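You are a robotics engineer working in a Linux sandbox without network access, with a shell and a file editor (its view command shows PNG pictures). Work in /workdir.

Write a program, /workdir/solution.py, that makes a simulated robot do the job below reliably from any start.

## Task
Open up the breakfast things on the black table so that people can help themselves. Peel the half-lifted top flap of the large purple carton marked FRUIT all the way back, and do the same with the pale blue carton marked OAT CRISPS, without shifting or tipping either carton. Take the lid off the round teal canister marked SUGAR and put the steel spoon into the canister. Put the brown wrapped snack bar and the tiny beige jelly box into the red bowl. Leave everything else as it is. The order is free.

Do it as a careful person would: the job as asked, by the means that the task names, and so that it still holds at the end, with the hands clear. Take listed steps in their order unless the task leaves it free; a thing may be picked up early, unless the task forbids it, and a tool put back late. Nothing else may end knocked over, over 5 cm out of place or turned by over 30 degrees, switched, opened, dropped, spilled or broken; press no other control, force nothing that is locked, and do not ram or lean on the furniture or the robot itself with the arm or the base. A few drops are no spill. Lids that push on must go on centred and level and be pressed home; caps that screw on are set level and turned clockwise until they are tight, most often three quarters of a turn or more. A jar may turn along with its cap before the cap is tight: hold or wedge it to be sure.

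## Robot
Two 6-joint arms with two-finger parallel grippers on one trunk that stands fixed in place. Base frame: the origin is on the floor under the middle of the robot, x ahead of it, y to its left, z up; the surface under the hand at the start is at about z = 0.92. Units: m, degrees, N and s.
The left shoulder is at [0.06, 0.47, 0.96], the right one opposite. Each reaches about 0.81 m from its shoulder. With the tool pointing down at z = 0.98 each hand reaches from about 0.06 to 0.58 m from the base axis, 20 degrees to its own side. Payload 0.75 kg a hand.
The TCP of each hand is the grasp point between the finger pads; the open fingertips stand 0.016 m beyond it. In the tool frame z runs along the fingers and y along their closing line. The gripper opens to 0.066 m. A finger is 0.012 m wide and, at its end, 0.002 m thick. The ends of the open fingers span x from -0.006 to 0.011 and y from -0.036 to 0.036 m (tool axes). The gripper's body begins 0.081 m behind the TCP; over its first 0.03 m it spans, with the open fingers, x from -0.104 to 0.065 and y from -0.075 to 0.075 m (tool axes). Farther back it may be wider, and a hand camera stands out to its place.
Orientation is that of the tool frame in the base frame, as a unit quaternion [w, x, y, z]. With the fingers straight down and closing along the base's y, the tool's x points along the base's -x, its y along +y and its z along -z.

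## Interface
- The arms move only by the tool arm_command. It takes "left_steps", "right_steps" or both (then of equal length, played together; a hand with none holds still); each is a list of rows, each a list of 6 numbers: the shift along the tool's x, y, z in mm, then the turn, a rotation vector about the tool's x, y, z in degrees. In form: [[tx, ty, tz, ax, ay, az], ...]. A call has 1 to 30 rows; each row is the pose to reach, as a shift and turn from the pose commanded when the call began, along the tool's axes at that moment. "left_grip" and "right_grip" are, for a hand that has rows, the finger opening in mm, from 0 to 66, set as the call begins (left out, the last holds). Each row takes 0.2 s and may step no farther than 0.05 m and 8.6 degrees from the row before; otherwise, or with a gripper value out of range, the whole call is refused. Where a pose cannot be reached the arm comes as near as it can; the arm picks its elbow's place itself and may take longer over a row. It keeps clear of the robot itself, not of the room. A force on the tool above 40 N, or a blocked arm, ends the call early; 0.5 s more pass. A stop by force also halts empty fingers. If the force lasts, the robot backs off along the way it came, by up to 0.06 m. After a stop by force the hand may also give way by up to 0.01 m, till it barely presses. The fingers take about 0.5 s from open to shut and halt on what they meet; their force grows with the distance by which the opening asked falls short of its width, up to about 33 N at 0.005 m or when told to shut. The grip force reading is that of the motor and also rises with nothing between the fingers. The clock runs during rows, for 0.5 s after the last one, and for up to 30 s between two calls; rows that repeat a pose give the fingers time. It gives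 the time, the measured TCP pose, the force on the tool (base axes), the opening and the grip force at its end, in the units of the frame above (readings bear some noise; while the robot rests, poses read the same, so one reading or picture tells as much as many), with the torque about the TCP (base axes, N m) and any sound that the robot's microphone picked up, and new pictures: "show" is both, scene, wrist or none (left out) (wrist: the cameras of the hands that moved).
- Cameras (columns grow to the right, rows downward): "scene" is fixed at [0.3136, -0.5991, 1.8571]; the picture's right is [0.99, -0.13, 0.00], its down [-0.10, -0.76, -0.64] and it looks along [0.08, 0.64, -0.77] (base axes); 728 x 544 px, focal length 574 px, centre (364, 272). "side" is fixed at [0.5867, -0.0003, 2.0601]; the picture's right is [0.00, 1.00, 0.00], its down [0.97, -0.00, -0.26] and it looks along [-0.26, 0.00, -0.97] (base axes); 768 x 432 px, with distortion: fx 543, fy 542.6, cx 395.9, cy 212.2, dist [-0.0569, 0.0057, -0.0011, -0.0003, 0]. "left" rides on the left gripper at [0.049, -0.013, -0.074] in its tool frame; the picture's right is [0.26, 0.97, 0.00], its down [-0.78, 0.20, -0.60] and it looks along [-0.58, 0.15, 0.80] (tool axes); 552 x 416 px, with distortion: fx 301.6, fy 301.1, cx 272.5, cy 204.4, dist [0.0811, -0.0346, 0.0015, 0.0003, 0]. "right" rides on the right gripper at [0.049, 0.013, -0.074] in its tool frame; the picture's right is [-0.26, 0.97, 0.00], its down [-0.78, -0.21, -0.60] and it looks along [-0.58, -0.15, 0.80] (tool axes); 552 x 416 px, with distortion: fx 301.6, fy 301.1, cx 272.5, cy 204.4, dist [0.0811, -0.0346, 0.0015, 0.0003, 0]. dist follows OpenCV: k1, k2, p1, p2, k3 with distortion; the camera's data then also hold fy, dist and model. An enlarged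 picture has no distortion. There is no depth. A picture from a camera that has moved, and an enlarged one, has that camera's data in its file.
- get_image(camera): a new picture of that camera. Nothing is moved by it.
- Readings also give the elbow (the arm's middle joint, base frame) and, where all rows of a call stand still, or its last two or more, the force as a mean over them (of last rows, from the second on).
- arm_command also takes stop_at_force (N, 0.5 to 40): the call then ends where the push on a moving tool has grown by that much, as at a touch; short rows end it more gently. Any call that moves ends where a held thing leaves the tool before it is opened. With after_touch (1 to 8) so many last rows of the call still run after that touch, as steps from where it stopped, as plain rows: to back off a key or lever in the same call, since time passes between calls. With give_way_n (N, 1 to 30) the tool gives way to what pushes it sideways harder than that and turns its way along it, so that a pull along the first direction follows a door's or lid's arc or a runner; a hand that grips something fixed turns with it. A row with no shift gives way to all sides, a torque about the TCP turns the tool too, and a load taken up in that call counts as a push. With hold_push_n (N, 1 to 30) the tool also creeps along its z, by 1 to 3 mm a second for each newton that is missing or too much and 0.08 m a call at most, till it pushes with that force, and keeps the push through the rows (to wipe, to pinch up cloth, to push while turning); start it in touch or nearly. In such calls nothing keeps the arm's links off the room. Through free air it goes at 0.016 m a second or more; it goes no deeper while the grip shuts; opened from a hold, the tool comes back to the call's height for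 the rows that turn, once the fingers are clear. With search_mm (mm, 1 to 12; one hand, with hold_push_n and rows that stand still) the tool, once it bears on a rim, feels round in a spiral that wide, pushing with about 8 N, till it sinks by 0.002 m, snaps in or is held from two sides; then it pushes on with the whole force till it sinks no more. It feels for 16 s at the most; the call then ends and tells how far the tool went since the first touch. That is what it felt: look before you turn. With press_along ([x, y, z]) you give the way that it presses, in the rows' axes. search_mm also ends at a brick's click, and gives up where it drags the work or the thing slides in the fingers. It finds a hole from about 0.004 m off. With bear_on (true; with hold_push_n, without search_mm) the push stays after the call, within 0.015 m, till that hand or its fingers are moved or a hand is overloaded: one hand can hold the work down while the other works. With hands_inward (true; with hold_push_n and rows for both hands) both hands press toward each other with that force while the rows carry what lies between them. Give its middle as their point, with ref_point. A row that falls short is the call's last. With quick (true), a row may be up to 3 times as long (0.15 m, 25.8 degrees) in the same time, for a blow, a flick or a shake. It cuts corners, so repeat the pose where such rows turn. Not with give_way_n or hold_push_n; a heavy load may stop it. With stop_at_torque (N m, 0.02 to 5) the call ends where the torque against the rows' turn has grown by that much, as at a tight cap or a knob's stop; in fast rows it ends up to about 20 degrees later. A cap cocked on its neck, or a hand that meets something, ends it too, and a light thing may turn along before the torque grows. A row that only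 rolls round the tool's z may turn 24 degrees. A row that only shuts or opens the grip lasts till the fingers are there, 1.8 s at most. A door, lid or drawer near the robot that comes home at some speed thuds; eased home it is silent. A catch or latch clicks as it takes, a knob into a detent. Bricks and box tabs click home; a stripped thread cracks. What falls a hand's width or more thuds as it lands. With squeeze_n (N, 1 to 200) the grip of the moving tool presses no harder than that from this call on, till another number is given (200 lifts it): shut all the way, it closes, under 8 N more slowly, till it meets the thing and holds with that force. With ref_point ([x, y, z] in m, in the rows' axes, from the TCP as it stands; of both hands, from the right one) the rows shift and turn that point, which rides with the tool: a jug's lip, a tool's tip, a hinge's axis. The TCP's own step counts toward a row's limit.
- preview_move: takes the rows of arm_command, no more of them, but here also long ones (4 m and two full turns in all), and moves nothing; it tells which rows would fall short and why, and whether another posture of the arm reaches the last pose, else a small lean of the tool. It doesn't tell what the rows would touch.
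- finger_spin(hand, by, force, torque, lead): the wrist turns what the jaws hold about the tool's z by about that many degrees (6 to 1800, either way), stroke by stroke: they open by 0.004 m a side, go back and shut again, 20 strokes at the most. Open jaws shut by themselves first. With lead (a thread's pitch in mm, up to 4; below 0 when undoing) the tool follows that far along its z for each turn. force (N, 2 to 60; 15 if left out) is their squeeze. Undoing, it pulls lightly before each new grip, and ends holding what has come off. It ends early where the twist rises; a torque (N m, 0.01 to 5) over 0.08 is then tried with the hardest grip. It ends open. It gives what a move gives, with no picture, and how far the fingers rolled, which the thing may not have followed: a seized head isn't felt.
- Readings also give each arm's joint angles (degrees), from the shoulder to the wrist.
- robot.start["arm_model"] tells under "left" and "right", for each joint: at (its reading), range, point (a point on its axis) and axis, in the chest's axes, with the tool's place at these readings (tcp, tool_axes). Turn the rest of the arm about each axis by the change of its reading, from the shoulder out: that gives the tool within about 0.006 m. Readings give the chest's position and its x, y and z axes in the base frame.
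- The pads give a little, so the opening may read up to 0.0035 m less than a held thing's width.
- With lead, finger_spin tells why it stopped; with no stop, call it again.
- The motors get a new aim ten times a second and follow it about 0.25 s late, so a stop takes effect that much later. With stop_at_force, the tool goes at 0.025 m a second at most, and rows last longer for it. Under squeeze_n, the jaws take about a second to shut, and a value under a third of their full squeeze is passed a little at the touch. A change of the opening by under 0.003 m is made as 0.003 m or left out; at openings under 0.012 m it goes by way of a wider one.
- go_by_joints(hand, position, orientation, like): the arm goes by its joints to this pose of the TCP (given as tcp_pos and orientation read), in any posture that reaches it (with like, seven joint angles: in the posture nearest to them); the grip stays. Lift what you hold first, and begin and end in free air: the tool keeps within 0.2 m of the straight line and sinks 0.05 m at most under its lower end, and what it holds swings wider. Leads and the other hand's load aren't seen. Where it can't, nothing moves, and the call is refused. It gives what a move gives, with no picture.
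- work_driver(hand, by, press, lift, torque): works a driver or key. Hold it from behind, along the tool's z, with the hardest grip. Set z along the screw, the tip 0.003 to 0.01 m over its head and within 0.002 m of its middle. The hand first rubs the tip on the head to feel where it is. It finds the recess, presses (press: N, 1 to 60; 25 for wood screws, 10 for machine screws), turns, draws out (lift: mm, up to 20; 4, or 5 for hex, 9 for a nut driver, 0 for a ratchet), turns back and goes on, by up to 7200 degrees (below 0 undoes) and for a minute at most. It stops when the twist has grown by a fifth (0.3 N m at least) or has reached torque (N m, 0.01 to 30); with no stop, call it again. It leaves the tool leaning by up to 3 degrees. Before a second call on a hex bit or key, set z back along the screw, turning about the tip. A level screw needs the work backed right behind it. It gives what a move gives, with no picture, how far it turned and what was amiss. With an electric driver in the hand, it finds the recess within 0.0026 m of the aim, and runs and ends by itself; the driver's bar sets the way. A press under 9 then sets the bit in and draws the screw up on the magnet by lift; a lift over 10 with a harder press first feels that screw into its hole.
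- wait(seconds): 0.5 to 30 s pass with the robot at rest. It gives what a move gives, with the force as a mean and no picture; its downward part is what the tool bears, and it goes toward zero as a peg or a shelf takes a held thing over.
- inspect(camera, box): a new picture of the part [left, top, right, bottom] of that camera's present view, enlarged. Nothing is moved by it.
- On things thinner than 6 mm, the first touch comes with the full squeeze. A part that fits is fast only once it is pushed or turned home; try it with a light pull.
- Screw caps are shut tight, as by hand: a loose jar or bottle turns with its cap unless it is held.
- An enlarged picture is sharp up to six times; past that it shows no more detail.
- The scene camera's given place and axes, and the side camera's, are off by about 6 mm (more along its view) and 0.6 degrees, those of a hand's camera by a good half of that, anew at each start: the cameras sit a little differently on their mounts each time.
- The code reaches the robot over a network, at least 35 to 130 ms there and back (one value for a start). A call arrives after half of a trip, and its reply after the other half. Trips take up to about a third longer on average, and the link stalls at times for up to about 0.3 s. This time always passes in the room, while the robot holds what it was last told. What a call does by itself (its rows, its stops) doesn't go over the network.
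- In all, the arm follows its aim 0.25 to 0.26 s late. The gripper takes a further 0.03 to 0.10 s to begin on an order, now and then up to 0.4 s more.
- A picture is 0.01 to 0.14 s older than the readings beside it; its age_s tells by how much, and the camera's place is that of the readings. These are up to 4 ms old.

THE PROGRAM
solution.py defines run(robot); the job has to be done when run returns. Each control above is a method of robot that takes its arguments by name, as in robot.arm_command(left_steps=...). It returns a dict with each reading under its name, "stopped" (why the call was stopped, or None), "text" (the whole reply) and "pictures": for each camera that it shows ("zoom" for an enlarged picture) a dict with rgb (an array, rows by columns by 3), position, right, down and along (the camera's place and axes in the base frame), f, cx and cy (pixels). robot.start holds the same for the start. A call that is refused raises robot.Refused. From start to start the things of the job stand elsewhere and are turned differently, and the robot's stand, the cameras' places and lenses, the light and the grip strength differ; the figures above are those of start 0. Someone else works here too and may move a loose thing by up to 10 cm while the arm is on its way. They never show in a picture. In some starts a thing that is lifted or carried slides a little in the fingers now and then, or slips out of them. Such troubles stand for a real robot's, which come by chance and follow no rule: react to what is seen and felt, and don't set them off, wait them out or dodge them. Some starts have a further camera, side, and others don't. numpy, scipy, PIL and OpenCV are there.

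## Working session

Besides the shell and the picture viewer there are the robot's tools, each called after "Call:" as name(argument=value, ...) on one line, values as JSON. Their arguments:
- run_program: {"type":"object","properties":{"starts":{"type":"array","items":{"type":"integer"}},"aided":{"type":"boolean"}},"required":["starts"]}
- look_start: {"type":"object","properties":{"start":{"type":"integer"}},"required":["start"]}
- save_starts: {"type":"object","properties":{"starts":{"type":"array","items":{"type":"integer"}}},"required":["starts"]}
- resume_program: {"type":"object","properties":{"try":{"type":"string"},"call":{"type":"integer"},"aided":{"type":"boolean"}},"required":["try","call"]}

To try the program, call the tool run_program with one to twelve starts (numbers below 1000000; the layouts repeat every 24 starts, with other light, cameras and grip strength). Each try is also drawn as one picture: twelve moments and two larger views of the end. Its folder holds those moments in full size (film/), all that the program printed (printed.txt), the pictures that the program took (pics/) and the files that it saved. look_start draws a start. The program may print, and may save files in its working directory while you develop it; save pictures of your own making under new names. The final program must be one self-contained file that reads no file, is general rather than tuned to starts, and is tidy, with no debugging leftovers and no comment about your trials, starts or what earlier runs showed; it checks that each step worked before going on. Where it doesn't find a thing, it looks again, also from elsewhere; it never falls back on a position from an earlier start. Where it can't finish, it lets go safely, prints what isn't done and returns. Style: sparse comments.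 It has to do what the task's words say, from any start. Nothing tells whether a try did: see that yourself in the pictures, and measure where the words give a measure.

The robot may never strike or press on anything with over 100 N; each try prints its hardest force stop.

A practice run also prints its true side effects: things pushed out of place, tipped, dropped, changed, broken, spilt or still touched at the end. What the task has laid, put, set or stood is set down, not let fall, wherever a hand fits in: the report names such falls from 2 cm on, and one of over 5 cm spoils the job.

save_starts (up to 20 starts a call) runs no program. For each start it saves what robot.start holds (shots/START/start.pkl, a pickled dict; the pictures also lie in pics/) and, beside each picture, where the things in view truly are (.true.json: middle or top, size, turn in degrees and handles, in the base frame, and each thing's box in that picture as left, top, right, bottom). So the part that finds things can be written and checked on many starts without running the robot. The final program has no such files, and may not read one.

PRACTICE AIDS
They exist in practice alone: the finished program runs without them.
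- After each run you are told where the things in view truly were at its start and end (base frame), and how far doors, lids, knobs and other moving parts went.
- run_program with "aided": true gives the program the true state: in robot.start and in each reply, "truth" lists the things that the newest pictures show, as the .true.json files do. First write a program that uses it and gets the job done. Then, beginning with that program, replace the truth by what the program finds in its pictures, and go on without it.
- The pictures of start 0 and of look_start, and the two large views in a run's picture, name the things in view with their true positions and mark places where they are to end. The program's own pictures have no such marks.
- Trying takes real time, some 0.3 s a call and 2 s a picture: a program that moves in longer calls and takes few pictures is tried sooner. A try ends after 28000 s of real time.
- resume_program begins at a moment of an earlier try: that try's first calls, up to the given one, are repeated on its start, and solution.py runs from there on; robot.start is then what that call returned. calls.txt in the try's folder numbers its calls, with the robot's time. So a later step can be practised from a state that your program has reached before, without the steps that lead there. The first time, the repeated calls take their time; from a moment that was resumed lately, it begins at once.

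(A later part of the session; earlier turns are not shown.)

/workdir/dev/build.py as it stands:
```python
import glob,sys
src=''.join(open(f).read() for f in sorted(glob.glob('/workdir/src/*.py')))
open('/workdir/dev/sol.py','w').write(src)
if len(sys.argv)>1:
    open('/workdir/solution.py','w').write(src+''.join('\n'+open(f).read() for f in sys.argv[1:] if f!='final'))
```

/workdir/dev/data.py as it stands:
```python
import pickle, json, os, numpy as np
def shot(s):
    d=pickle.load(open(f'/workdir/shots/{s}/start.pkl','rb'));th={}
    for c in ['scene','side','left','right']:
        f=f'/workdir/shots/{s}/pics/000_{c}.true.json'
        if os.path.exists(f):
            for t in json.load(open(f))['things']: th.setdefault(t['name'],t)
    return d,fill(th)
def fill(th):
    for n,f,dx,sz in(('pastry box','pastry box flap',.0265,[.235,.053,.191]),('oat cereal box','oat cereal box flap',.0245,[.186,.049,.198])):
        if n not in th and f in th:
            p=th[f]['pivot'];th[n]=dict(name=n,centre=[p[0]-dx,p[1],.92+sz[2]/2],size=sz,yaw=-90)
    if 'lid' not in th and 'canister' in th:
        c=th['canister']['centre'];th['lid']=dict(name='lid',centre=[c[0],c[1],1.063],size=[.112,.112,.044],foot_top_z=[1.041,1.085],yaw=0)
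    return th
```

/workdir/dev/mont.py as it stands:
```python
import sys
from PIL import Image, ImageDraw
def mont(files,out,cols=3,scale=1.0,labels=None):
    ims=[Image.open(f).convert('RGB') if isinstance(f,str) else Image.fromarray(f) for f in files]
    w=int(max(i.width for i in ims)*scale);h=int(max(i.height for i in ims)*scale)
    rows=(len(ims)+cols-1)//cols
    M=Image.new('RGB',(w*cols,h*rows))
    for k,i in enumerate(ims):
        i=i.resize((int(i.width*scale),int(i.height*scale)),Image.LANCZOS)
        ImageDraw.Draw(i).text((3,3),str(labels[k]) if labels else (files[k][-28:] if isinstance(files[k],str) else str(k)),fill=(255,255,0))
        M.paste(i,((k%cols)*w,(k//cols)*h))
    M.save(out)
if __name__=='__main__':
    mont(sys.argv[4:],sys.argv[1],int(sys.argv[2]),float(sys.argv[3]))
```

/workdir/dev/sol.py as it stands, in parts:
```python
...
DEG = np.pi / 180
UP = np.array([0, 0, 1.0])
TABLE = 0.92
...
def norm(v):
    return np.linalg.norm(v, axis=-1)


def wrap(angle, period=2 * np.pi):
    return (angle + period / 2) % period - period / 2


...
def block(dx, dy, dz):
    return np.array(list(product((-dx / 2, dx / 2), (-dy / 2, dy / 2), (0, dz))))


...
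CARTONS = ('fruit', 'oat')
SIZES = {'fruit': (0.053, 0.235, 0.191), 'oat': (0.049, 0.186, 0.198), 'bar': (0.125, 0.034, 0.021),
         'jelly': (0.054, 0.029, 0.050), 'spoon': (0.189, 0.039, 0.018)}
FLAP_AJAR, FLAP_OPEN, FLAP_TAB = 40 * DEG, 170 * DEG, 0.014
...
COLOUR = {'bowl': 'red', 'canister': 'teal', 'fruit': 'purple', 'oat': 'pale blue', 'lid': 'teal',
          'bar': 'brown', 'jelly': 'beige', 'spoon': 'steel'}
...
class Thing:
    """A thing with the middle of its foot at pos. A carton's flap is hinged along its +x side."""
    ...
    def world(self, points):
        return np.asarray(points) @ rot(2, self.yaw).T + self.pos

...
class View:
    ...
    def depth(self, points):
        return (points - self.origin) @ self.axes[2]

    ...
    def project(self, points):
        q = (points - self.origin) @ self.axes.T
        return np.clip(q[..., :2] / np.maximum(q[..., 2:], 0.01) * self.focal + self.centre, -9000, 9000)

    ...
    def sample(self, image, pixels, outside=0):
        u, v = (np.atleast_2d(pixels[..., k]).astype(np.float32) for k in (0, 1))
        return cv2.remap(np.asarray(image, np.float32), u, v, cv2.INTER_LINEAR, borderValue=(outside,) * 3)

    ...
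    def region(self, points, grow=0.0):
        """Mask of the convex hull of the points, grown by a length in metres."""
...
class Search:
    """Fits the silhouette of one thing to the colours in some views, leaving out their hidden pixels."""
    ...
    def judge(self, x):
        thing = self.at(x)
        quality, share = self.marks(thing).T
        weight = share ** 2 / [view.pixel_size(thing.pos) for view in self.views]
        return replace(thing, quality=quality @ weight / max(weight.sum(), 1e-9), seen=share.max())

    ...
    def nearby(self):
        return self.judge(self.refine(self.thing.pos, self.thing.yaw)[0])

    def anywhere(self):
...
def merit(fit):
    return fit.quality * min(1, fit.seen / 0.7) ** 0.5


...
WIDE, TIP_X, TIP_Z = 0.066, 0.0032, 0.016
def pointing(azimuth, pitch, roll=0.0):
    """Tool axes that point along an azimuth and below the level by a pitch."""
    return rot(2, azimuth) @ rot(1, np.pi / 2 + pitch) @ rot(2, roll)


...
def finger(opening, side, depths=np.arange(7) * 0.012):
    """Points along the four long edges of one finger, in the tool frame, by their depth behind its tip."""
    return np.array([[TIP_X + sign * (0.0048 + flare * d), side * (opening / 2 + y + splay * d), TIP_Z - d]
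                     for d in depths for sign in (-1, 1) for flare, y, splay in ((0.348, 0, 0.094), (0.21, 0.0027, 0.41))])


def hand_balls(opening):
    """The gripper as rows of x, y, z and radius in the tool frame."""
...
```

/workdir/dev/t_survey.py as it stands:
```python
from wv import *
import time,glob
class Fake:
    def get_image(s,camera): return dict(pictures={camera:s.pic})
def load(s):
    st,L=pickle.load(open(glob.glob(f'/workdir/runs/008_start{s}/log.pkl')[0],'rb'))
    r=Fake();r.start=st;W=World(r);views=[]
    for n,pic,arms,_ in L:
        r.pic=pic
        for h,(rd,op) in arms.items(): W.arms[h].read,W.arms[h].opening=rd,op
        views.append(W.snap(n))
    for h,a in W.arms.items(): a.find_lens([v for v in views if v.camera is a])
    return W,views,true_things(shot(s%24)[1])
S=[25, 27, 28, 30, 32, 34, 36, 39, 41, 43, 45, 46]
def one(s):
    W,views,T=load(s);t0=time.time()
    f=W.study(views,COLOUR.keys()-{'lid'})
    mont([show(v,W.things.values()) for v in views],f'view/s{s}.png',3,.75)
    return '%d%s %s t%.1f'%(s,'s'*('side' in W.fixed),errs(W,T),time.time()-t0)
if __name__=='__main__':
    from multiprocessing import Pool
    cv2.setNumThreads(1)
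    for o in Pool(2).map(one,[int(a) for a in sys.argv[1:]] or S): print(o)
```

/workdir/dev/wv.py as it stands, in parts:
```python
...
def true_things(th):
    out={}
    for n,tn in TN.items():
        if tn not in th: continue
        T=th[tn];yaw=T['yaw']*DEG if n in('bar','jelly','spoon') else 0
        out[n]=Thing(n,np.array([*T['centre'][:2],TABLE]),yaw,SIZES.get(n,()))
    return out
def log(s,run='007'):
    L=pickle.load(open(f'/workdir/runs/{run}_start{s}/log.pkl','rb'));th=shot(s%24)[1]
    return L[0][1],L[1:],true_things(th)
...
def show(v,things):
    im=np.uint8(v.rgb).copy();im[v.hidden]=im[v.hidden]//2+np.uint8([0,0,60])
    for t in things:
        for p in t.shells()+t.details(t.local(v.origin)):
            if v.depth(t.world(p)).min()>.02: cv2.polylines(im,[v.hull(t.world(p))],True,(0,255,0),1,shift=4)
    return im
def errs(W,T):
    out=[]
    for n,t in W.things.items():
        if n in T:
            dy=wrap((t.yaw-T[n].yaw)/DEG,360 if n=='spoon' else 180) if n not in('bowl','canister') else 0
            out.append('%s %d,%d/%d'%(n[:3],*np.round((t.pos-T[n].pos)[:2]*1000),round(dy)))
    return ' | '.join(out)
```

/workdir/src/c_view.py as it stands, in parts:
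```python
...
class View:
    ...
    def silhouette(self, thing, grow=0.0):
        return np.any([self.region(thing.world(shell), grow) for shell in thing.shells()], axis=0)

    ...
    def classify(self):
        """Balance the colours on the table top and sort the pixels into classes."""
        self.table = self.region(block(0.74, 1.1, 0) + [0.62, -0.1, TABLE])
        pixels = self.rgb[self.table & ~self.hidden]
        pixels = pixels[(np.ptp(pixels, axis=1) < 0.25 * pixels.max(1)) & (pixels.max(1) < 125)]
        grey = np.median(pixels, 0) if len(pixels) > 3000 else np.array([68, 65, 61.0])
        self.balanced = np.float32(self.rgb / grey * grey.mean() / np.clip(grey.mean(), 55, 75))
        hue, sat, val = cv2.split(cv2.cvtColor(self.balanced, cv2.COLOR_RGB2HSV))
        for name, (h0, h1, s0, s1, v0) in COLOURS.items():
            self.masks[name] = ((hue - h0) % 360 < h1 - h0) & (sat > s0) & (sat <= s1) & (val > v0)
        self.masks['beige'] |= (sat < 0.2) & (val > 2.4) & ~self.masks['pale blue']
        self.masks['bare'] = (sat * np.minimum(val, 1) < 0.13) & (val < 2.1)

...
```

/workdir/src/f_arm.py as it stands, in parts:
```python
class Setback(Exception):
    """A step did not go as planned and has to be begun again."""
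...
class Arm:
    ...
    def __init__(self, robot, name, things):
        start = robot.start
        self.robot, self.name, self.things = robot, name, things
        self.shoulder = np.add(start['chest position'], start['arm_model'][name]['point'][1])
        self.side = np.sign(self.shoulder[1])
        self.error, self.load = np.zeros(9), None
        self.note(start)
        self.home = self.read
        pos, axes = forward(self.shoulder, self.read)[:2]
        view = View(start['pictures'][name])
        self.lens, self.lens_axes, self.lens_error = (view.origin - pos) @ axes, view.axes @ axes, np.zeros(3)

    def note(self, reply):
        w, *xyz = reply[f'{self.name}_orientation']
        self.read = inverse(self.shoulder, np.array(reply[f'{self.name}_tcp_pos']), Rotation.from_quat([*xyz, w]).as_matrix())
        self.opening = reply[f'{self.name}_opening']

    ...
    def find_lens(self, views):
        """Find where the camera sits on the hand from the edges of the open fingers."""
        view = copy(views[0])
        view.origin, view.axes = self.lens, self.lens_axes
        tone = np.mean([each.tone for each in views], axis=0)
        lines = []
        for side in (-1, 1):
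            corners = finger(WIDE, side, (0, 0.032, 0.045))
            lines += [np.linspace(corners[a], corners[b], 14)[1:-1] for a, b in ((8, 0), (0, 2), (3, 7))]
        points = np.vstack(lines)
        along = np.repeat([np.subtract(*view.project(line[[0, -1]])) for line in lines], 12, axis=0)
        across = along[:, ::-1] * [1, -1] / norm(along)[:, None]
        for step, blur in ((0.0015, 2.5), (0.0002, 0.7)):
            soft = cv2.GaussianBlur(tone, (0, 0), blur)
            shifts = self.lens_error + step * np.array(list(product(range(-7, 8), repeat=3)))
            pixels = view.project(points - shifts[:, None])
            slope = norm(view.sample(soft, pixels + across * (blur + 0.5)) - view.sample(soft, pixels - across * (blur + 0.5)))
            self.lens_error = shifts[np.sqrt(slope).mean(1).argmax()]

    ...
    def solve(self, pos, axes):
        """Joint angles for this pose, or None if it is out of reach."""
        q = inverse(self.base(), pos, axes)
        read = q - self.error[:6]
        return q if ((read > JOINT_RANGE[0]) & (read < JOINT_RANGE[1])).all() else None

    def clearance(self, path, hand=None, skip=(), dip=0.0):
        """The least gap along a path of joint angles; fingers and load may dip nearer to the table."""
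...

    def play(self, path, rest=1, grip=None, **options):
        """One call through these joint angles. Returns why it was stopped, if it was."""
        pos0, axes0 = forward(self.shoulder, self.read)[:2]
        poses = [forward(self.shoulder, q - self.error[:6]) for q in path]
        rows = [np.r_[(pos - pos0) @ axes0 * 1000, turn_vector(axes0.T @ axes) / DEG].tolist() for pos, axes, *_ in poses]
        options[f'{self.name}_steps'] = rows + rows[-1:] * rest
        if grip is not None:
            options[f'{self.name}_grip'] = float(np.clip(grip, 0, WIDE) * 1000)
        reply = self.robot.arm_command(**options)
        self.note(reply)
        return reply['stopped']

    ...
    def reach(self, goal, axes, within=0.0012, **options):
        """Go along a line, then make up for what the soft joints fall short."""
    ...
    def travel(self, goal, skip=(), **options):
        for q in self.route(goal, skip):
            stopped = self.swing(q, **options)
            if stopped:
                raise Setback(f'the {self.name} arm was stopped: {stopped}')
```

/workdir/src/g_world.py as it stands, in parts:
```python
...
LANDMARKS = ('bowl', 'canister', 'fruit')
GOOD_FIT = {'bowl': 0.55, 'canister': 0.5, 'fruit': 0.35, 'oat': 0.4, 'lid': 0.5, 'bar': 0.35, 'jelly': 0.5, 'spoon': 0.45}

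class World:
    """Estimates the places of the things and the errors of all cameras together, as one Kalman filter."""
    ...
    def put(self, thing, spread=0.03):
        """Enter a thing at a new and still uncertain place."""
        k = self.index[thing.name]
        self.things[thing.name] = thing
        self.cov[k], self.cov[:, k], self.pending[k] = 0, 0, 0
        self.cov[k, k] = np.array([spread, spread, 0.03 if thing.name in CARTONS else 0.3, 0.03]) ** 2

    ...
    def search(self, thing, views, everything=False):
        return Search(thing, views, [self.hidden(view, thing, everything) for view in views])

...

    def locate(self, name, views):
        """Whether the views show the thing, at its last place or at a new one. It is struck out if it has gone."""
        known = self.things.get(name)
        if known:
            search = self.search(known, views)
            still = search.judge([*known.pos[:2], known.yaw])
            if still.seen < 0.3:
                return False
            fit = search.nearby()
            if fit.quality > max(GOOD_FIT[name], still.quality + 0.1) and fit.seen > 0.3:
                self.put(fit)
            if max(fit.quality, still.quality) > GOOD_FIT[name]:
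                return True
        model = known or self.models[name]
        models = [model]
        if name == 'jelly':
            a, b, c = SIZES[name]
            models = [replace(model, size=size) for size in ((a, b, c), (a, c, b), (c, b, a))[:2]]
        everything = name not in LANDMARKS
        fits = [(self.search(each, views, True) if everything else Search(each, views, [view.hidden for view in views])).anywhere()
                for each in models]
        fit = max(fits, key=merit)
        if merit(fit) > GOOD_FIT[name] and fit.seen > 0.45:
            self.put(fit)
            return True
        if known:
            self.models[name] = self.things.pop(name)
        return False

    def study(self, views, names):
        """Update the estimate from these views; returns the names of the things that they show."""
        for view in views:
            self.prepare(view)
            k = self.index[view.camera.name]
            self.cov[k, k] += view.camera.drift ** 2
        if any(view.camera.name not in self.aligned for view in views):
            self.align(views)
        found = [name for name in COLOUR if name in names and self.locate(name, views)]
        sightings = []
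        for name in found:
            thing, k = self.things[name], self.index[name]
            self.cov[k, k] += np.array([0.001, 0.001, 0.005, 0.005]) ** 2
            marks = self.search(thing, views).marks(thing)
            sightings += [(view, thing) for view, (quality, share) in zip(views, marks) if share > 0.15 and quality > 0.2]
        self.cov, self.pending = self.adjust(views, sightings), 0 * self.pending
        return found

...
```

```bash
cd /workdir && python3 - <<'EOF'
import re
p='src/c_view.py';s=open(p).read()
s=s.replace("""        self.balanced = np.float32(self.rgb / grey * grey.mean() / np.clip(grey.mean(), 55, 75))
""","""        glare = np.clip((self.rgb.max(2, keepdims=True) - 225) / 25, 0, 1)
        gain = grey.mean() / grey * (1 - glare) + glare
        self.balanced = np.float32(self.rgb * gain / np.clip(grey.mean(), 55, 75))
""")
open(p,'w').write(s)
p='src/g_world.py';s=open(p).read()
s=s.replace("((a, b, c), (a, c, b), (c, b, a))[:2]]","((a, b, c), (a, c, b))]")
open(p,'w').write(s)
EOF
python3 dev/build.py
cat > dev/t_margin.py <<'EOF'
from t_survey import *
def one(s):
    W,views,T=load(s)
    if len(sys.argv)>1:
        views=[v for v in views if v.camera.name!='side']
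    W.study(views,COLOUR.keys()-{'lid'})
    out=errs(W,T)+'\n    '
    for n in ('jelly','bar','spoon','oat'):
        t=W.things.get(n,T[n]);S_=W.search(t,views,True);good=S_.judge([*t.pos[:2],t.yaw])
        hid=[h|v.silhouette(t,.01) for h,v in zip(S_.hidden,views)]
        bad=Search(t,views,hid).anywhere()
        out+=' %s %.2f/%.2f(%.2f,%.2f)'%(n,merit(good),merit(bad),*bad.pos[:2])
    return '%d %s'%(s,out)
if __name__=='__main__':
    from multiprocessing import Pool
    cv2.setNumThreads(1)
    for o in Pool(2).map(one,S): print(o)
EOF
OMP_NUM_THREADS=1 python3 dev/t_margin.py noside
```

```text
25 bow 3,-6/0 | can 1,-4/0 | fru 0,-5/0 | oat 1,-3/0 | bar 2,-2/0 | jel 2,-2/0 | spo 2,-4/0
     jelly 0.81/0.38(0.58,-0.54) bar 0.64/0.00(0.37,-0.17) spoon 0.77/0.50(0.43,-0.21) oat 0.71/0.38(0.25,0.01)
27 bow 3,2/0 | can 1,1/0 | fru 0,2/0 | oat 1,4/0 | bar -1,4/0 | jel 12,7/24 | spo 1,1/0
     jelly 0.88/0.26(0.24,-0.17) bar 0.57/0.00(0.31,-0.20) spoon 0.79/0.50(0.26,0.22) oat 0.70/0.41(0.59,-0.76)
28 bow 1,-2/0 | can 1,-2/0 | fru 1,-4/0 | oat 1,-1/0 | bar 3,0/0 | jel 2,1/0 | spo 3,-2/-1
     jelly 0.93/0.53(0.24,-0.51) bar 0.67/0.00(0.30,-0.18) spoon 0.84/0.52(0.39,-0.12) oat 0.70/0.08(0.36,0.09)
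30 bow 3,1/0 | can 2,1/0 | fru 0,1/0 | oat 1,3/0 | bar 2,4/0 | jel 2,3/0 | spo 3,0/0
     jelly 0.84/0.24(0.28,-0.12) bar 0.64/0.00(0.42,-0.39) spoon 0.77/0.49(0.31,-0.35) oat 0.71/0.23(0.29,-0.03)
32 bow 3,-1/0 | can 1,0/0 | fru 0,0/0 | oat 0,1/0 | bar 1,2/0 | jel 2,2/0 | spo -1,0/1
     jelly 0.93/0.36(0.58,-0.54) bar 0.78/0.18(0.64,-0.53) spoon 0.70/0.47(0.38,-0.01) oat 0.71/0.14(0.25,0.16)
34 bow 2,3/0 | can 2,5/0 | fru 2,4/0 | oat 2,5/0 | bar 1,5/0 | jel 2,5/0 | spo 3,5/0
     jelly 0.90/0.45(0.57,-0.53) bar 0.67/0.00(0.38,-0.33) spoon 0.75/0.51(0.27,-0.34) oat 0.70/0.17(0.26,0.20)
36 bow 2,-1/0 | can 0,0/0 | fru -1,0/-1 | oat -1,0/0 | bar -1,0/0 | jel -1,1/-1 | spo 0,1/1
     jelly 0.86/0.14(0.65,-0.50) bar 0.74/0.00(0.38,-0.26) spoon 0.84/0.54(0.31,0.25) oat 0.72/0.18(0.27,0.17)
39 bow 8,-3/0 | can 4,-4/0 | fru 3,-3/0 | oat 4,-2/0 | bar 5,-2/0 | jel 5,-1/0 | spo 4,-3/0
     jelly 0.90/0.32(0.58,-0.54) bar 0.64/0.00(0.36,-0.21) spoon 0.81/0.53(0.52,0.15) oat 0.72/0.24(0.25,-0.06)
41 bow 6,2/0 | can 2,2/0 | fru 2,1/0 | oat 2,4/0 | bar 3,4/0 | jel 2,5/0 | spo 4,2/1
     jelly 0.93/0.46(0.29,-0.56) bar 0.68/0.01(0.64,0.49) spoon 0.75/0.50(0.61,-0.48) oat 0.72/0.22(0.28,-0.08)
43 bow 3,0/0 | can 0,0/0 | fru -1,-1/0 | oat -1,0/0 | bar 0,2/0 | jel 0,1/0 | spo 1,-2/0
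     jelly 0.96/0.36(0.58,-0.47) bar 0.68/0.14(0.60,-0.49) spoon 0.82/0.45(0.26,-0.25) oat 0.73/0.30(0.24,-0.11)
45 bow -2,0/0 | can 0,1/0 | fru -1,-2/-1 | oat -2,0/-1 | bar 0,2/0 | jel -3,1/-1 | spo 1,0/0
     jelly 0.87/0.16(0.29,-0.09) bar 0.68/0.00(0.40,-0.32) spoon 0.76/0.48(0.55,0.14) oat 0.65/0.12(0.28,-0.11)
46 bow 3,0/0 | can 0,0/0 | fru 1,-1/0 | oat 0,1/0 | bar 1,2/0 | jel 0,2/-1 | spo 1,-1/-1
     jelly 0.94/0.31(0.56,-0.47) bar 0.66/0.00(0.40,-0.30) spoon 0.88/0.49(0.26,-0.34) oat 0.70/0.14(0.25,-0.15)
```

```bash
cd /workdir
cat > dev/t_map.py <<'EOF'
from t_survey import *
ims=[]
for s in [int(a) for a in sys.argv[1:]]:
    W,views,T=load(s);W.study(views,COLOUR.keys()-{'lid'})
    cell=.002
    y,x=np.meshgrid(np.arange(.7,-.05,-cell),np.arange(.8,.15,-cell));P=np.stack([x,y,np.full_like(x,TABLE)],-1)
    for v in views[:5]:
        hid=np.any([v.hidden]+[v.silhouette(t,.004) for t in W.things.values()],0)
        px=v.project(P);im=v.sample(v.balanced,px)*100
        ok=(v.sample(hid,px,1)<.1)&(v.depth(P)>.02)
        im[~ok]=(0,0,90);ims.append(np.uint8(np.clip(im,0,255)))
mont(ims,'view/m.png',5,.9)
EOF
python3 dev/t_map.py 27 45 30
```

```text
(no output)
```

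View /workdir/view/m.png

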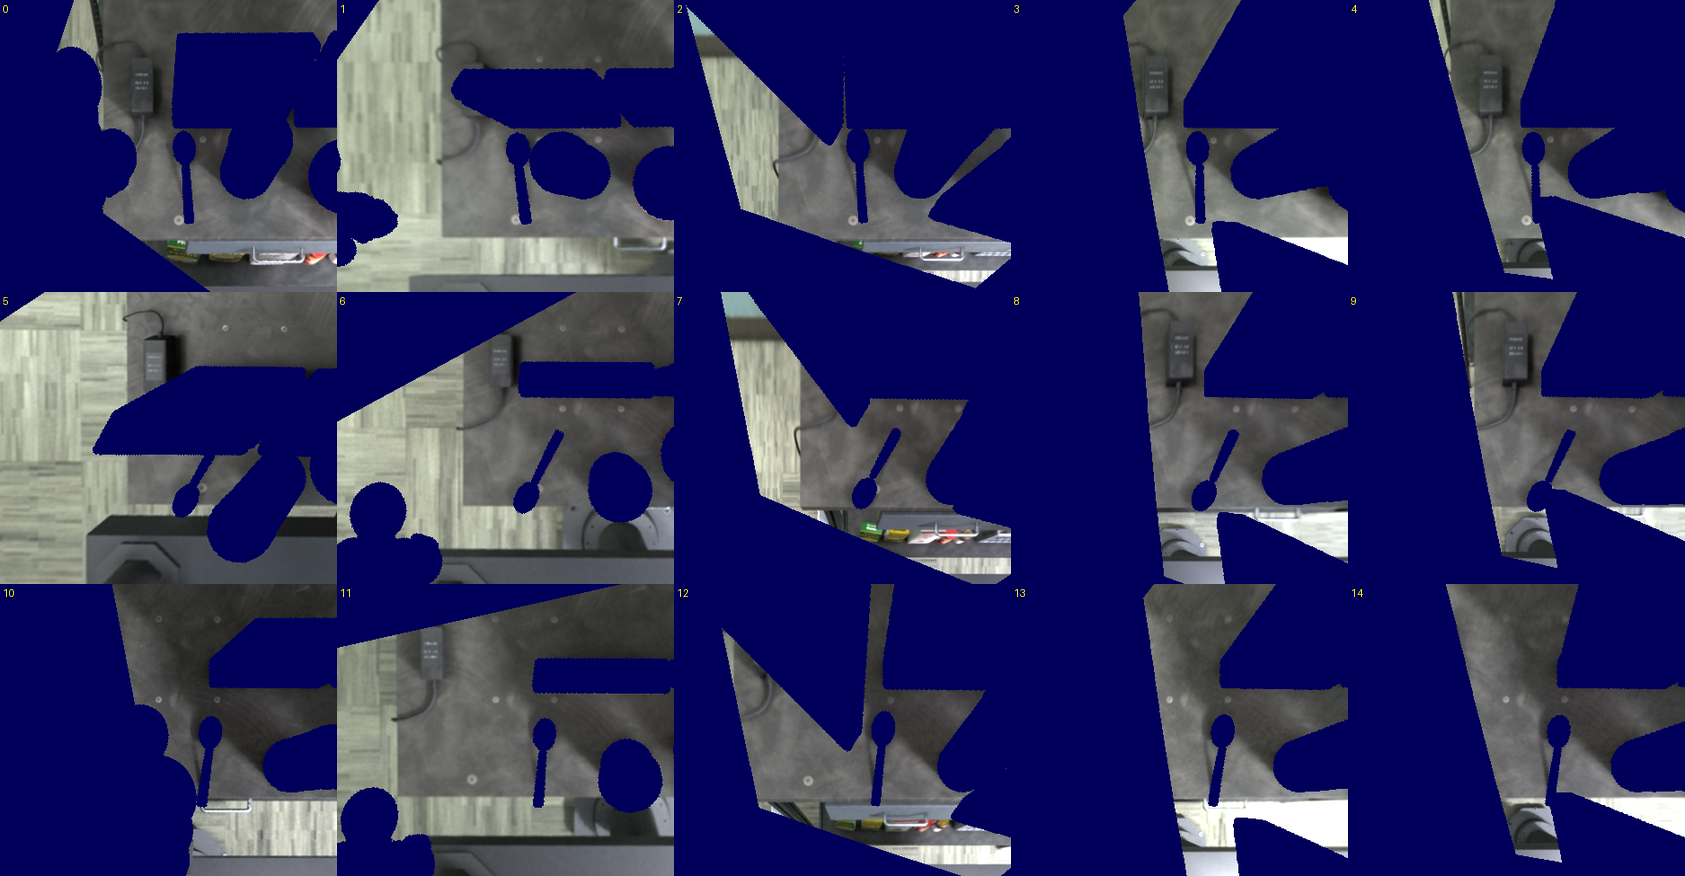

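```bash
cd /workdir && python3 - <<'EOF'
p='src/f_arm.py';s=open(p).read()
s=s.replace("""        self.lens, self.lens_axes, self.lens_error = (view.origin - pos) @ axes, view.axes @ axes, np.zeros(3)
""","""        self.lens, self.lens_axes, self.lens_error = (view.origin - pos) @ axes, view.axes @ axes, np.zeros(3)
        view.origin, view.axes = self.lens, self.lens_axes
        for side in (-1, 1):
            view.hidden |= view.region(finger(WIDE, side), 0.003)
        self.window = view
""")
s=s.replace("""        view = copy(views[0])
        view.origin, view.axes = self.lens, self.lens_axes
        tone = np.mean([each.tone for each in views], axis=0)
""","""        view, tone = self.window, np.mean([each.tone for each in views], axis=0)
""")
s=s.replace("""    def play(self, path""","""    def sight(self, pos, axes, points, skip):
        \"\"\"The share of the points that the camera would see from this pose, past the open fingers and the things.\"\"\"
        local = (points - pos) @ axes
        seen = (self.window.sample(self.window.hidden, self.window.project(local), 1)[0] < 0.5) & (self.window.depth(local) > 0.05)
        rays = np.linspace(points, pos + axes @ self.lens, 16)[1:].reshape(-1, 3)
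        for name, thing in self.things.items():
            if name not in skip:
                seen &= (thing.gap(rays) > 0.004).reshape(15, -1).all(0)
        return seen.mean()

    def vantage(self, points, choices, skip=(), ranges=(0.22, 0.29, 0.36)):
        \"\"\"The posture with the best view of the points, among choices of tool axes that are given with a cost.\"\"\"
        middle, found = (points.min(0) + points.max(0)) / 2, []
        for (axes, cost), distance, slant in product(choices, ranges, (0.25, 0.45)):
            pos = middle - axes @ (self.lens + distance * np.array([-slant, 0.1 * self.side, 1]) / np.hypot(1, slant))
            q = self.solve(pos, axes)
            if q is not None:
                found.append((cost + distance + 0.03 * norm(q - self.joints), q, pos, axes))
        best, posture = 9, None
        for cost, q, pos, axes in sorted(found, key=lambda each: each[0]):
            if cost < best and self.clearance([q]) > 0.03:
                cost += 2 * (1 - self.sight(pos, axes, points, skip))
                if cost < best:
                    best, posture = cost, q
        if posture is None:
            raise Setback(f'no place to look from for the {self.name} arm')
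        return posture

    def bearing(self, point):
        return np.arctan2(*(point - self.shoulder)[1::-1])

    def play(self, path""")
open(p,'w').write(s)

p='src/g_world.py';s=open(p).read()
a=s.index("    def locate(self");b=s.index("    def study(")
s=s[:a]+'''    def locate(self, name, views):
        """Whether the views show the thing, at its last place or at a new one."""
        known, need = self.things.get(name), GOOD_FIT[name]
        if known:
            search = self.search(known, views)
            still = search.judge([*known.pos[:2], known.yaw])
            if still.seen < 0.2:
                return False
            fit = search.nearby()
            if fit.quality > max(need, still.quality + 0.15) and fit.seen > 0.45:
                self.put(fit)
                return True
            if still.quality > need:
                return True
        model = known or self.models[name]
        sizes = [model.size]
        if name == 'jelly':
            sizes = [SIZES[name], tuple(np.take(SIZES[name], [0, 2, 1]))]
        fits = [self.search(replace(model, size=size), views, True).anywhere() if name not in LANDMARKS
                else Search(model, views, [view.hidden for view in views]).anywhere() for size in sizes]
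        fit = max(fits, key=lambda fit: merit(fit) + 0.08 * (fit.size == sizes[0]))
        if merit(fit) > need + 0.05 and fit.seen > 0.45:
            self.put(fit)
            return True
        return False

'''+s[b:]
s=s.replace("'bar': 0.35, 'jelly': 0.5, 'spoon': 0.45}","'bar': 0.35, 'jelly': 0.55, 'spoon': 0.55}")
open(p,'w').write(s)
EOF
cat > src/h_job.py <<'EOF'


# ---------------------------------------------------------------- the job

SURVEY = [(0.21, 0.28, 1.22, -35, 80, 0), (0.32, 0.41, 1.24, -35, 70, 60), (0.36, 0.36, 1.23, 10, 75, 100)]
FINGERTIP = np.array([TIP_X + 0.0048, 0, TIP_Z])


class Job:
    def __init__(self, robot):
        self.world = World(robot)
        self.things, self.arms = self.world.things, self.world.arms

    def look(self, arm, *names):
        missing = set(names) - set(self.world.study([self.world.snap(arm.name)], names))
        if missing:
            raise Setback(f'{" and ".join(missing)} not in view')

    def survey(self, names):
        views = [self.world.snap(name) for name in self.world.fixed]
        for arm in self.arms.values():
            for x, y, z, azimuth, pitch, roll in SURVEY:
                axes = pointing(azimuth * arm.side * DEG, pitch * DEG, roll * arm.side * DEG)
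                arm.travel(arm.solve(np.array([x, y * arm.side, z]), axes), grip=WIDE)
                views.append(self.world.snap(arm.name))
            arm.find_lens(views[-len(SURVEY):])
            arm.travel(arm.home + arm.error[:6])
        return self.world.study(views, names)

    def face_carton(self, arm, name):
        carton = self.things[name]
        width, length, height = carton.size
        points = carton.world(block(2 * width, length, 0.12) + UP * (height - 0.07))
        bearing = arm.bearing(carton.pos)
        choices = [(pointing(bearing * share, pitch * DEG), 0.1 * share + abs(pitch - 45) / 200)
                   for share in (0, 0.5, 1) for pitch in (35, 45, 55)]
        arm.travel(arm.vantage(points, choices, CARTONS), grip=WIDE)

    def flap_path(self, arm, carton):
        """Poses that take the shut fingertips under the flap, over the hinge and down behind it."""
        width, length, height = carton.size
        first = np.clip(carton.flap - 25 * DEG, 15 * DEG, 100 * DEG)
        angles = np.r_[first, first, np.arange(first + 30 * DEG, 145 * DEG, 27 * DEG), 152 * DEG, 166 * DEG]
        radii = np.r_[0.075, 0.04, 0.04 - 0.003 * np.sin(angles[2:])]
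        x, z = width / 2 - radii * np.cos(angles), height + radii * np.sin(angles)
        z[0] -= 0.007 * np.cos(first)
        body = replace(carton, flap=1.4 * np.pi)
        hand, found = hand_balls(0), []
        for y, share, low, steep in product((0, 0.03, 0.055), (0, 0.35, 0.7, 1), (30, 24), (50, 43, 37, 32, 27, 22)):
            tips = carton.world(np.c_[x, np.full(len(x), y * arm.side), z])
            pitches = np.interp(angles, [50 * DEG, 150 * DEG], [low, steep]) * DEG
            frames = [pointing(arm.bearing(tips[-1]) * share, pitch) for pitch in pitches]
            poses = [(tip - axes @ FINGERTIP, axes) for tip, axes in zip(tips, frames)]
            path = [arm.solve(*pose) for pose in poses]
            gap = arm.clearance(path, hand, (carton.name,))
            if gap > 0:
                balls = [arm.balls(q, hand[hand[:, 3] > 0]) for q in path]
                gap = min(gap, *((body.gap(centres) - sizes).min() for centres, sizes in balls))
                found.append((min(gap, 0.022) - 0.08 * y - 0.004 * share - 0.0002 * (30 - low), poses))
        if not found:
            raise Setback(f'the flap of the {carton.name} carton is out of reach')
        return max(found, key=lambda each: each[0])[1]

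    def open_flap(self, arm, name):
        self.face_carton(arm, name)
        self.look(arm, name)
        outside, inside, *arc, last = self.flap_path(arm, self.things[name])
        arm.opening = 0
        arm.travel(arm.solve(outside[0] - outside[1][:, 2] * 0.03, outside[1]), grip=0)
        arm.reach(*outside, within=0.002)
        arm.reach(*inside, within=0.003)
        for pose in arc:
            arm.reach(*pose, within=0.006)
        arm.reach(*last)
        arm.reach(last[0] + UP * 0.05 - last[1][:, 2] * 0.02, last[1], within=0.03)
        self.things[name].flap = FLAP_OPEN
        self.face_carton(arm, name)
        self.look(arm, name)
EOF
cat > dev/rec.py <<'EOF'
import pickle,time,copy as _cp
class Rec:
    """dev wrapper: logs calls, truth, and World state before each study"""
    def __init__(s,robot):
        s._r=robot;s.start=robot.start;s.Refused=robot.Refused;s.f=open('dev.txt','w');s.truth={};s.n=0;s.take(robot.start)
    def take(s,r):
        for t in r.get('truth') or []: s.truth[t['name']]=t
    def say(s,*a): print(*a,file=s.f,flush=True)
    def __getattr__(s,m):
        def call(**kw):
            r=getattr(s._r,m)(**kw);s.n+=1;s.take(r);s.last=r
            if m=='get_image': s.pic=r['pictures'][kw['camera']];s.say('#%d pic %s'%(s.n,kw['camera']))
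            elif m=='arm_command':
                h='left' if 'left_steps' in kw else 'right'
                s.say('#%d t%.0f %s rows%d end%s grip%s -> tcp%s F%s op%.4f gf%.0f %s %s'%(s.n,r['time_s'],h[0],len(kw[h+'_steps']),np.round(kw[h+'_steps'][-1],1).tolist(),kw.get(h+'_grip'),np.round(r[h+'_tcp_pos'],4).tolist(),np.round(r[h+'_force']).tolist(),r[h+'_opening'],r[h+'_grasp_force'],r['stopped'] or '',[l for l in r['text'].split('\n') if 'sound' in l or 'heard' in l] or ''))
            return r
        return call
TN={'fruit':'pastry box flap','oat':'oat cereal box flap','canister':'canister','bowl':'bowl','bar':'snack bar','jelly':'jelly box','spoon':'spoon','lid':'lid'}
def _err(R,W,names):
    out=[]
    for n in names:
        t=W.things.get(n);T=R.truth.get(TN[n])
        if t is None or T is None: out.append(n+'?');continue
        if n in CARTONS:
            c=np.array(T['pivot'])-[t.size[0]/2,0,0];out.append('%s %d,%d/%.0f fl%.0f(%.0f) piv%s'%(n,*np.round((t.pos-c)[:2]*1000),t.yaw/DEG,t.flap/DEG,T['now'],T['pivot']))
        else: out.append('%s %d,%d/%.0f'%(n,*np.round((t.pos[:2]-T['centre'][:2])*1000),wrap(t.yaw/DEG-T['yaw'],360 if n=='spoon' else 180) if t.size else 0))
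    return ' | '.join(out)
def _hook():
    snap0,study0,sb0=World.snap,World.study,Setback.__init__
    def snap(W,name):
        v=snap0(W,name);v.raw=(name,{**W.robot.pic},{h:(a.read,a.opening,a.load) for h,a in W.arms.items()});return v
    def study(W,views,names,*a,**k):
        R=W.robot
        state=dict(things=W.things,cov=W.cov,pending=W.pending,aligned=W.aligned,err={n:c.error for n,c in W.cameras.items()},lens={n:c.lens_error for n,c in W.arms.items()})
        pickle.dump((state,[v.raw for v in views],list(names),R.truth),open('study_%03d.pkl'%R.n,'wb'))
        t0=time.process_time();f=study0(W,views,names,*a,**k)
        R.say('  study%d %s found %s :: %s cpu%.1f'%(R.n,list(names),f,_err(R,W,[n for n in COLOUR if n in names]),time.process_time()-t0));return f
    World.snap,World.study=snap,study
_hook()
def dev(robot):
    R=Rec(robot);pickle.dump(robot.start,open('start.pkl','wb'));return R
EOF
cat > dev/e6.py <<'EOF'
def run(robot):
    R=dev(robot);J=Job(R)
    J.survey(COLOUR.keys()-{'lid'})
    for h,n in (('left','fruit'),('right','oat')):
        a=J.arms[h]
        try: J.open_flap(a,n)
        except Setback as e: print(e)
        a.travel(a.home)
EOF
python3 dev/build.py dev/rec.py dev/e6.py
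cat > dev/t_plan.py <<'EOF'
from t_survey import *
st=shot(0)[0]
for s in range(24):
    r=Fake();r.start=st;J=Job(r);J.things.update(true_things(shot(s)[1]));out=str(s)
    for h,n in (('left','fruit'),('right','oat')):
        a=J.arms[h];t0=time.time();P=J.flap_path(a,J.things[n]);c=J.things[n]
        body=replace(c,flap=1.4*np.pi);hand=hand_balls(0)
        g=min((body.gap(x)-r_).min() for x,r_ in [a.balls(a.solve(*p),hand[hand[:,3]>0]) for p in P])
        z=P[-1][1][:,2];z0=P[0][1][:,2]
        out+='  %s az%d p%d-%d y%d gap%d/%d t%.1f'%(n,np.arctan2(z[1],z[0])/DEG,np.round(-np.arcsin(z0[2])/DEG),np.round(-np.arcsin(z[2])/DEG),(P[-1][0]+P[-1][1]@FINGERTIP-c.pos)[1]*1000,g*1000,1000*a.clearance([a.solve(*p) for p in P],hand,(n,)),time.time()-t0)
    print(out)
EOF
python3 dev/t_plan.py
```

```text
0  fruit az0 p30-43 y0 gap28/37 t0.6  oat az23 p30-37 y-55 gap19/59 t0.3
1  fruit az0 p30-43 y0 gap28/54 t0.6  oat az24 p30-37 y-54 gap19/60 t0.3
2  fruit az0 p30-43 y0 gap28/45 t0.6  oat az24 p30-37 y-55 gap19/60 t0.3
3  fruit az0 p30-43 y0 gap28/33 t0.6  oat az11 p30-37 y-55 gap18/61 t0.3
4  fruit az0 p30-43 y0 gap28/54 t0.6  oat az23 p30-37 y-55 gap19/59 t0.3
5  fruit az-11 p30-37 y55 gap17/57 t0.3  oat az0 p30-43 y0 gap29/56 t0.6
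6  fruit az-18 p30-37 y55 gap16/80 t0.3  oat az8 p30-37 y-54 gap19/57 t0.4
7  fruit az-20 p30-37 y55 gap15/80 t0.3  oat az0 p30-37 y-30 gap21/58 t0.5
8  fruit az-11 p30-37 y54 gap17/80 t0.4  oat az0 p30-43 y0 gap29/57 t0.6
9  fruit az0 p30-43 y0 gap28/54 t0.6  oat az11 p30-37 y-30 gap18/61 t0.4
10  fruit az-22 p30-43 y30 gap26/80 t0.5  oat az0 p30-37 y0 gap21/60 t0.5
11  fruit az-18 p30-37 y55 gap16/80 t0.3  oat az8 p30-37 y-54 gap19/57 t0.4
12  fruit az0 p30-37 y30 gap19/67 t0.5  oat az0 p30-37 y-54 gap21/59 t0.5
13  fruit az-22 p30-43 y0 gap26/66 t0.5  oat az0 p30-37 y-30 gap21/60 t0.5
14  fruit az-27 p30-37 y55 gap15/80 t0.3  oat az8 p30-37 y-54 gap19/57 t0.4
15  fruit az0 p30-43 y30 gap28/62 t0.5  oat az0 p30-37 y-30 gap21/62 t0.5
16  fruit az-10 p30-43 y30 gap27/65 t0.5  oat az21 p30-43 y0 gap26/57 t0.5
17  fruit az0 p30-37 y30 gap19/52 t0.4  oat az0 p30-37 y-54 gap21/59 t0.4
18  fruit az-10 p30-43 y0 gap27/53 t0.5  oat az0 p30-37 y-54 gap21/61 t0.4
19  fruit az0 p30-43 y30 gap28/61 t0.5  oat az0 p30-37 y-30 gap21/61 t0.5
20  fruit az-10 p30-43 y30 gap27/73 t0.5  oat az22 p30-43 y0 gap26/57 t0.5
21  fruit az0 p30-37 y54 gap19/80 t0.4  oat az9 p30-32 y-54 gap11/60 t0.3
22  fruit az0 p30-43 y0 gap28/52 t0.6  oat az11 p30-37 y-54 gap18/60 t0.4
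23  fruit az-10 p30-43 y54 gap27/80 t0.5  oat az0 p30-37 y0 gap21/60 t0.5
```

```bash
cd /workdir && sed -i '/        arm.opening = 0$/d' src/h_job.py && python3 dev/build.py dev/rec.py dev/e6.py
```

```text
(no output)
```

Call:
run_program(starts=[48,69], aided=true)

```text
start 48: the program crashed; ended at 30 s after 18 calls; force stops 0; side effects: pastry box flap was not taken as far as it goes; oat box flap was not taken as far as it goes; picture: runs/009_start48/film.png
truly, at the start (base frame, m): pastry box flap middle [0.552, 0.208, 1.13], turned to 39.6 degrees (shut 0.0, open 170.0); oat cereal box flap middle [0.552, -0.042, 1.135], turned to 39.8 degrees (shut 0.0, open 170.0); canister middle [0.386, 0.162, 0.987], turned 76.0 degrees; spoon middle [0.343, 0.324, 0.929], turned 164.0 degrees; snack bar middle [0.341, -0.225, 0.931], turned 60.0 degrees; bowl middle [0.364, -0.055, 0.946], turned 172.0 degrees; jelly box middle [0.565, -0.3, 0.945], turned -176.0 degrees; lid middle [0.386, 0.162, 1.063], turned 76.0 degrees; sponge middle [0.57, -0.495, 0.936]; pastry pack middle [0.539, 0.262, 0.994], turned -90.0 degrees; raisin box middle [0.347, -0.788, 0.987], turned 0.0 degrees; pastry pack middle [0.561, 0.262, 0.994], turned -90.0 degrees; camera power brick middle [0.595, 0.385, 0.935], turned -90.0 degrees; pastry box middle [0.55, 0.208, 1.015], turned -90.0 degrees; shortbread box middle [0.583, -0.675, 0.957], turned -87.0 degrees; can of soup middle [0.478, -0.79, 0.975], turned -70.0 degrees
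truly, at the end (base frame, m): pastry box flap middle [0.552, 0.208, 1.13], turned to 39.6 degrees (shut 0.0, open 170.0); oat cereal box flap middle [0.552, -0.042, 1.135], turned to 39.8 degrees (shut 0.0, open 170.0); canister middle [0.386, 0.162, 0.987], turned 76.0 degrees; spoon middle [0.343, 0.324, 0.929], turned 164.0 degrees; snack bar middle [0.341, -0.225, 0.931], turned 60.0 degrees; bowl middle [0.364, -0.055, 0.946], turned 172.0 degrees; jelly box middle [0.565, -0.3, 0.945], turned -176.0 degrees; lid middle [0.386, 0.162, 1.063], turned 76.0 degrees; sponge middle [0.57, -0.495, 0.936]; pastry pack middle [0.539, 0.262, 0.994], turned -90.0 degrees; pastry box middle [0.55, 0.208, 1.015], turned -90.0 degrees; raisin box middle [0.347, -0.788, 0.987], turned 0.0 degrees; pastry pack middle [0.561, 0.262, 0.994], turned -90.0 degrees; pastry pack middle [0.539, 0.154, 0.994], turned -90.0 degrees; pastry pack middle [0.561, 0.154, 0.994], turned -90.0 degrees; shortbread box middle [0.583, -0.675, 0.957], turned -87.0 degrees
truly, parts that move: pastry box flap turns from 0 (shut) to 170 (open) degrees: 39.6 at the start, 39.6 to 39.6 on the way, 39.6 at the end; oat cereal box flap turns from 0 (shut) to 170 (open) degrees: 39.8 at the start, 39.8 to 39.8 on the way, 39.8 at the end; right table drawer slides from 0 (shut) to 330 (open) mm: 0 at the start, 0 to 0 on the way, 0 at the end
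Traceback (most recent call last):
  File "solution.py", line 1015, in run
    try: J.open_flap(a,n)
         ~~~~~~~~~~~^^^^^
  File "solution.py", line 955, in open_flap
    self.look(arm, name)
    ~~~~~~~~~^^^^^^^^^^^
  File "solution.py", line 904, in look
    missing = set(names) - set(self.world.study([self.world.snap(arm.name)], names))
                               ~~~~~~~~~~~~~~~~^^^^^^^^^^^^^^^^^^^^^^^^^^^^^^^^^^^^
  File "solution.py", line 1002, in study
    pickle.dump((state,[v.raw for v in views],list(names),R.truth),open('study_%03d.pkl'%R.n,'wb'))
    ~~~~~~~~~~~^^^^^^^^^^^^^^^^^^^^^^^^^^^^^^^^^^^^^^^^^^^^^^^^^^^^^^^^^^^^^^^^^^^^^^^^^^^^^^^^^^^^
_pickle.PicklingError: Can't pickle <class '<run_path>.Thing'>: import of module '<run_path>' failed

start 69: the program crashed; ended at 31 s after 18 calls; force stops 0; side effects: pastry box flap was not taken as far as it goes; oat box flap was not taken as far as it goes; picture: runs/009_start69/film.png
truly, at the start (base frame, m): pastry box flap middle [0.602, 0.149, 1.13], turned to 39.6 degrees (shut 0.0, open 170.0); oat cereal box flap middle [0.602, -0.101, 1.135], turned to 39.8 degrees (shut 0.0, open 170.0); canister middle [0.385, 0.081, 0.987], turned 176.0 degrees; spoon middle [0.4, 0.25, 0.929], turned 153.0 degrees; snack bar middle [0.397, -0.324, 0.931], turned 137.0 degrees; bowl middle [0.446, -0.09, 0.946], turned -167.0 degrees; jelly box middle [0.671, -0.203, 0.945], turned 8.0 degrees; sponge middle [0.62, -0.545, 0.936]; lid middle [0.385, 0.081, 1.063], turned 176.0 degrees; raisin box middle [0.397, -0.838, 0.987], turned 0.0 degrees; pastry pack middle [0.589, 0.203, 0.994], turned -90.0 degrees; camera power brick middle [0.645, 0.335, 0.935], turned -90.0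 degrees; camera mains cord middle [0.466, 0.424, 0.761]; right table drawer middle [0.475, -0.63, 0.781], slid to 0.0 (shut 0.0, open 0.33)
truly, at the end (base frame, m): pastry box flap middle [0.602, 0.149, 1.13], turned to 39.6 degrees (shut 0.0, open 170.0); oat cereal box flap middle [0.602, -0.101, 1.135], turned to 39.8 degrees (shut 0.0, open 170.0); canister middle [0.385, 0.081, 0.987], turned 176.0 degrees; spoon middle [0.4, 0.25, 0.929], turned 153.0 degrees; snack bar middle [0.397, -0.324, 0.931], turned 137.0 degrees; bowl middle [0.446, -0.09, 0.946], turned -167.0 degrees; jelly box middle [0.671, -0.203, 0.945], turned 8.0 degrees; lid middle [0.385, 0.081, 1.063], turned 176.0 degrees; pastry box middle [0.6, 0.149, 1.015], turned -90.0 degrees; pastry pack middle [0.589, 0.095, 0.994], turned -90.0 degrees; pastry pack middle [0.589, 0.203, 0.994], turned -90.0 degrees; pastry pack middle [0.611, 0.095, 0.994], turned -90.0 degrees; sponge middle [0.62, -0.545, 0.936]; oat cereal box middle [0.6, -0.101, 1.019], turned -90.0 degrees; raisin box middle [0.397, -0.838, 0.987], turned 0.0 degrees; right table drawer middle [0.475, -0.63, 0.781], slid to 0.0 (shut 0.0, open 0.33)
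truly, parts that move: pastry box flap turns from 0 (shut) to 170 (open) degrees: 39.6 at the start, 39.6 to 39.6 on the way, 39.6 at the end; oat cereal box flap turns from 0 (shut) to 170 (open) degrees: 39.8 at the start, 39.8 to 39.8 on the way, 39.8 at the end; right table drawer slides from 0 (shut) to 330 (open) mm: 0 at the start, 0 to 0 on the way, 0 at the end
Traceback (most recent call last):
  File "solution.py", line 1015, in run
    try: J.open_flap(a,n)
         ~~~~~~~~~~~^^^^^
  File "solution.py", line 955, in open_flap
    self.look(arm, name)
    ~~~~~~~~~^^^^^^^^^^^
  File "solution.py", line 904, in look
    missing = set(names) - set(self.world.study([self.world.snap(arm.name)], names))
                               ~~~~~~~~~~~~~~~~^^^^^^^^^^^^^^^^^^^^^^^^^^^^^^^^^^^^
  File "solution.py", line 1002, in study
    pickle.dump((state,[v.raw for v in views],list(names),R.truth),open('study_%03d.pkl'%R.n,'wb'))
    ~~~~~~~~~~~^^^^^^^^^^^^^^^^^^^^^^^^^^^^^^^^^^^^^^^^^^^^^^^^^^^^^^^^^^^^^^^^^^^^^^^^^^^^^^^^^^^^
_pickle.PicklingError: Can't pickle <class '<run_path>.Thing'>: import of module '<run_path>' failed
```

```bash
cd /workdir && sed -i 's/state=dict(things=W.things,/state=dict(things={n:vars(t) for n,t in W.things.items()},/' dev/rec.py && python3 dev/build.py dev/rec.py dev/e6.py
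cat > dev/replay.py <<'EOF'
from wv import *
import glob
class Fake:
    def get_image(s,camera): return dict(pictures={camera:s.pic})
def rdir(s): return sorted(glob.glob(f'/workdir/runs/*_start{s}'))[-1]
def studies(s): return sorted(int(f[-7:-4]) for f in glob.glob(rdir(s)+'/study_*.pkl'))
def restore(s,n):
    d=rdir(s);r=Fake();r.start=pickle.load(open(d+'/start.pkl','rb'));J=Job(r);W=J.world
    st,raws,names,truth=pickle.load(open(d+'/study_%03d.pkl'%n,'rb'))
    W.things.update({k:Thing(**{a:b for a,b in v.items() if a in Thing.__dataclass_fields__}) for k,v in st['things'].items()});W.cov,W.pending,W.aligned=st['cov'],st['pending'],st['aligned']
    for k,c in W.cameras.items(): c.error=st['err'][k]
    for k,a in W.arms.items(): a.lens_error=st['lens'][k]
    views=[]
    for name,pic,arms in raws:
        r.pic=pic
        for h,(rd,op,ld) in arms.items(): W.arms[h].read,W.arms[h].opening,W.arms[h].load=rd,op,ld
        views.append(W.snap(name))
    return J,views,names,truth
if __name__=='__main__':
    ims=[];lab=[]
    for a in sys.argv[3:]:
        s,ns=a.split(':') if ':' in a else (a,None)
        for n in ([int(x) for x in ns.split(',')] if ns else studies(s)[1:]):
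            J,views,names,truth=restore(s,n);f=J.world.study(views,names)
            for v in views: ims.append(show(v,[J.things[k] for k in names if k in J.things]));lab.append(f'{s}:{n} {f}')
    mont(ims,'view/m.png',int(sys.argv[1]),float(sys.argv[2]),lab)
EOF
```

```text
(no output)
```

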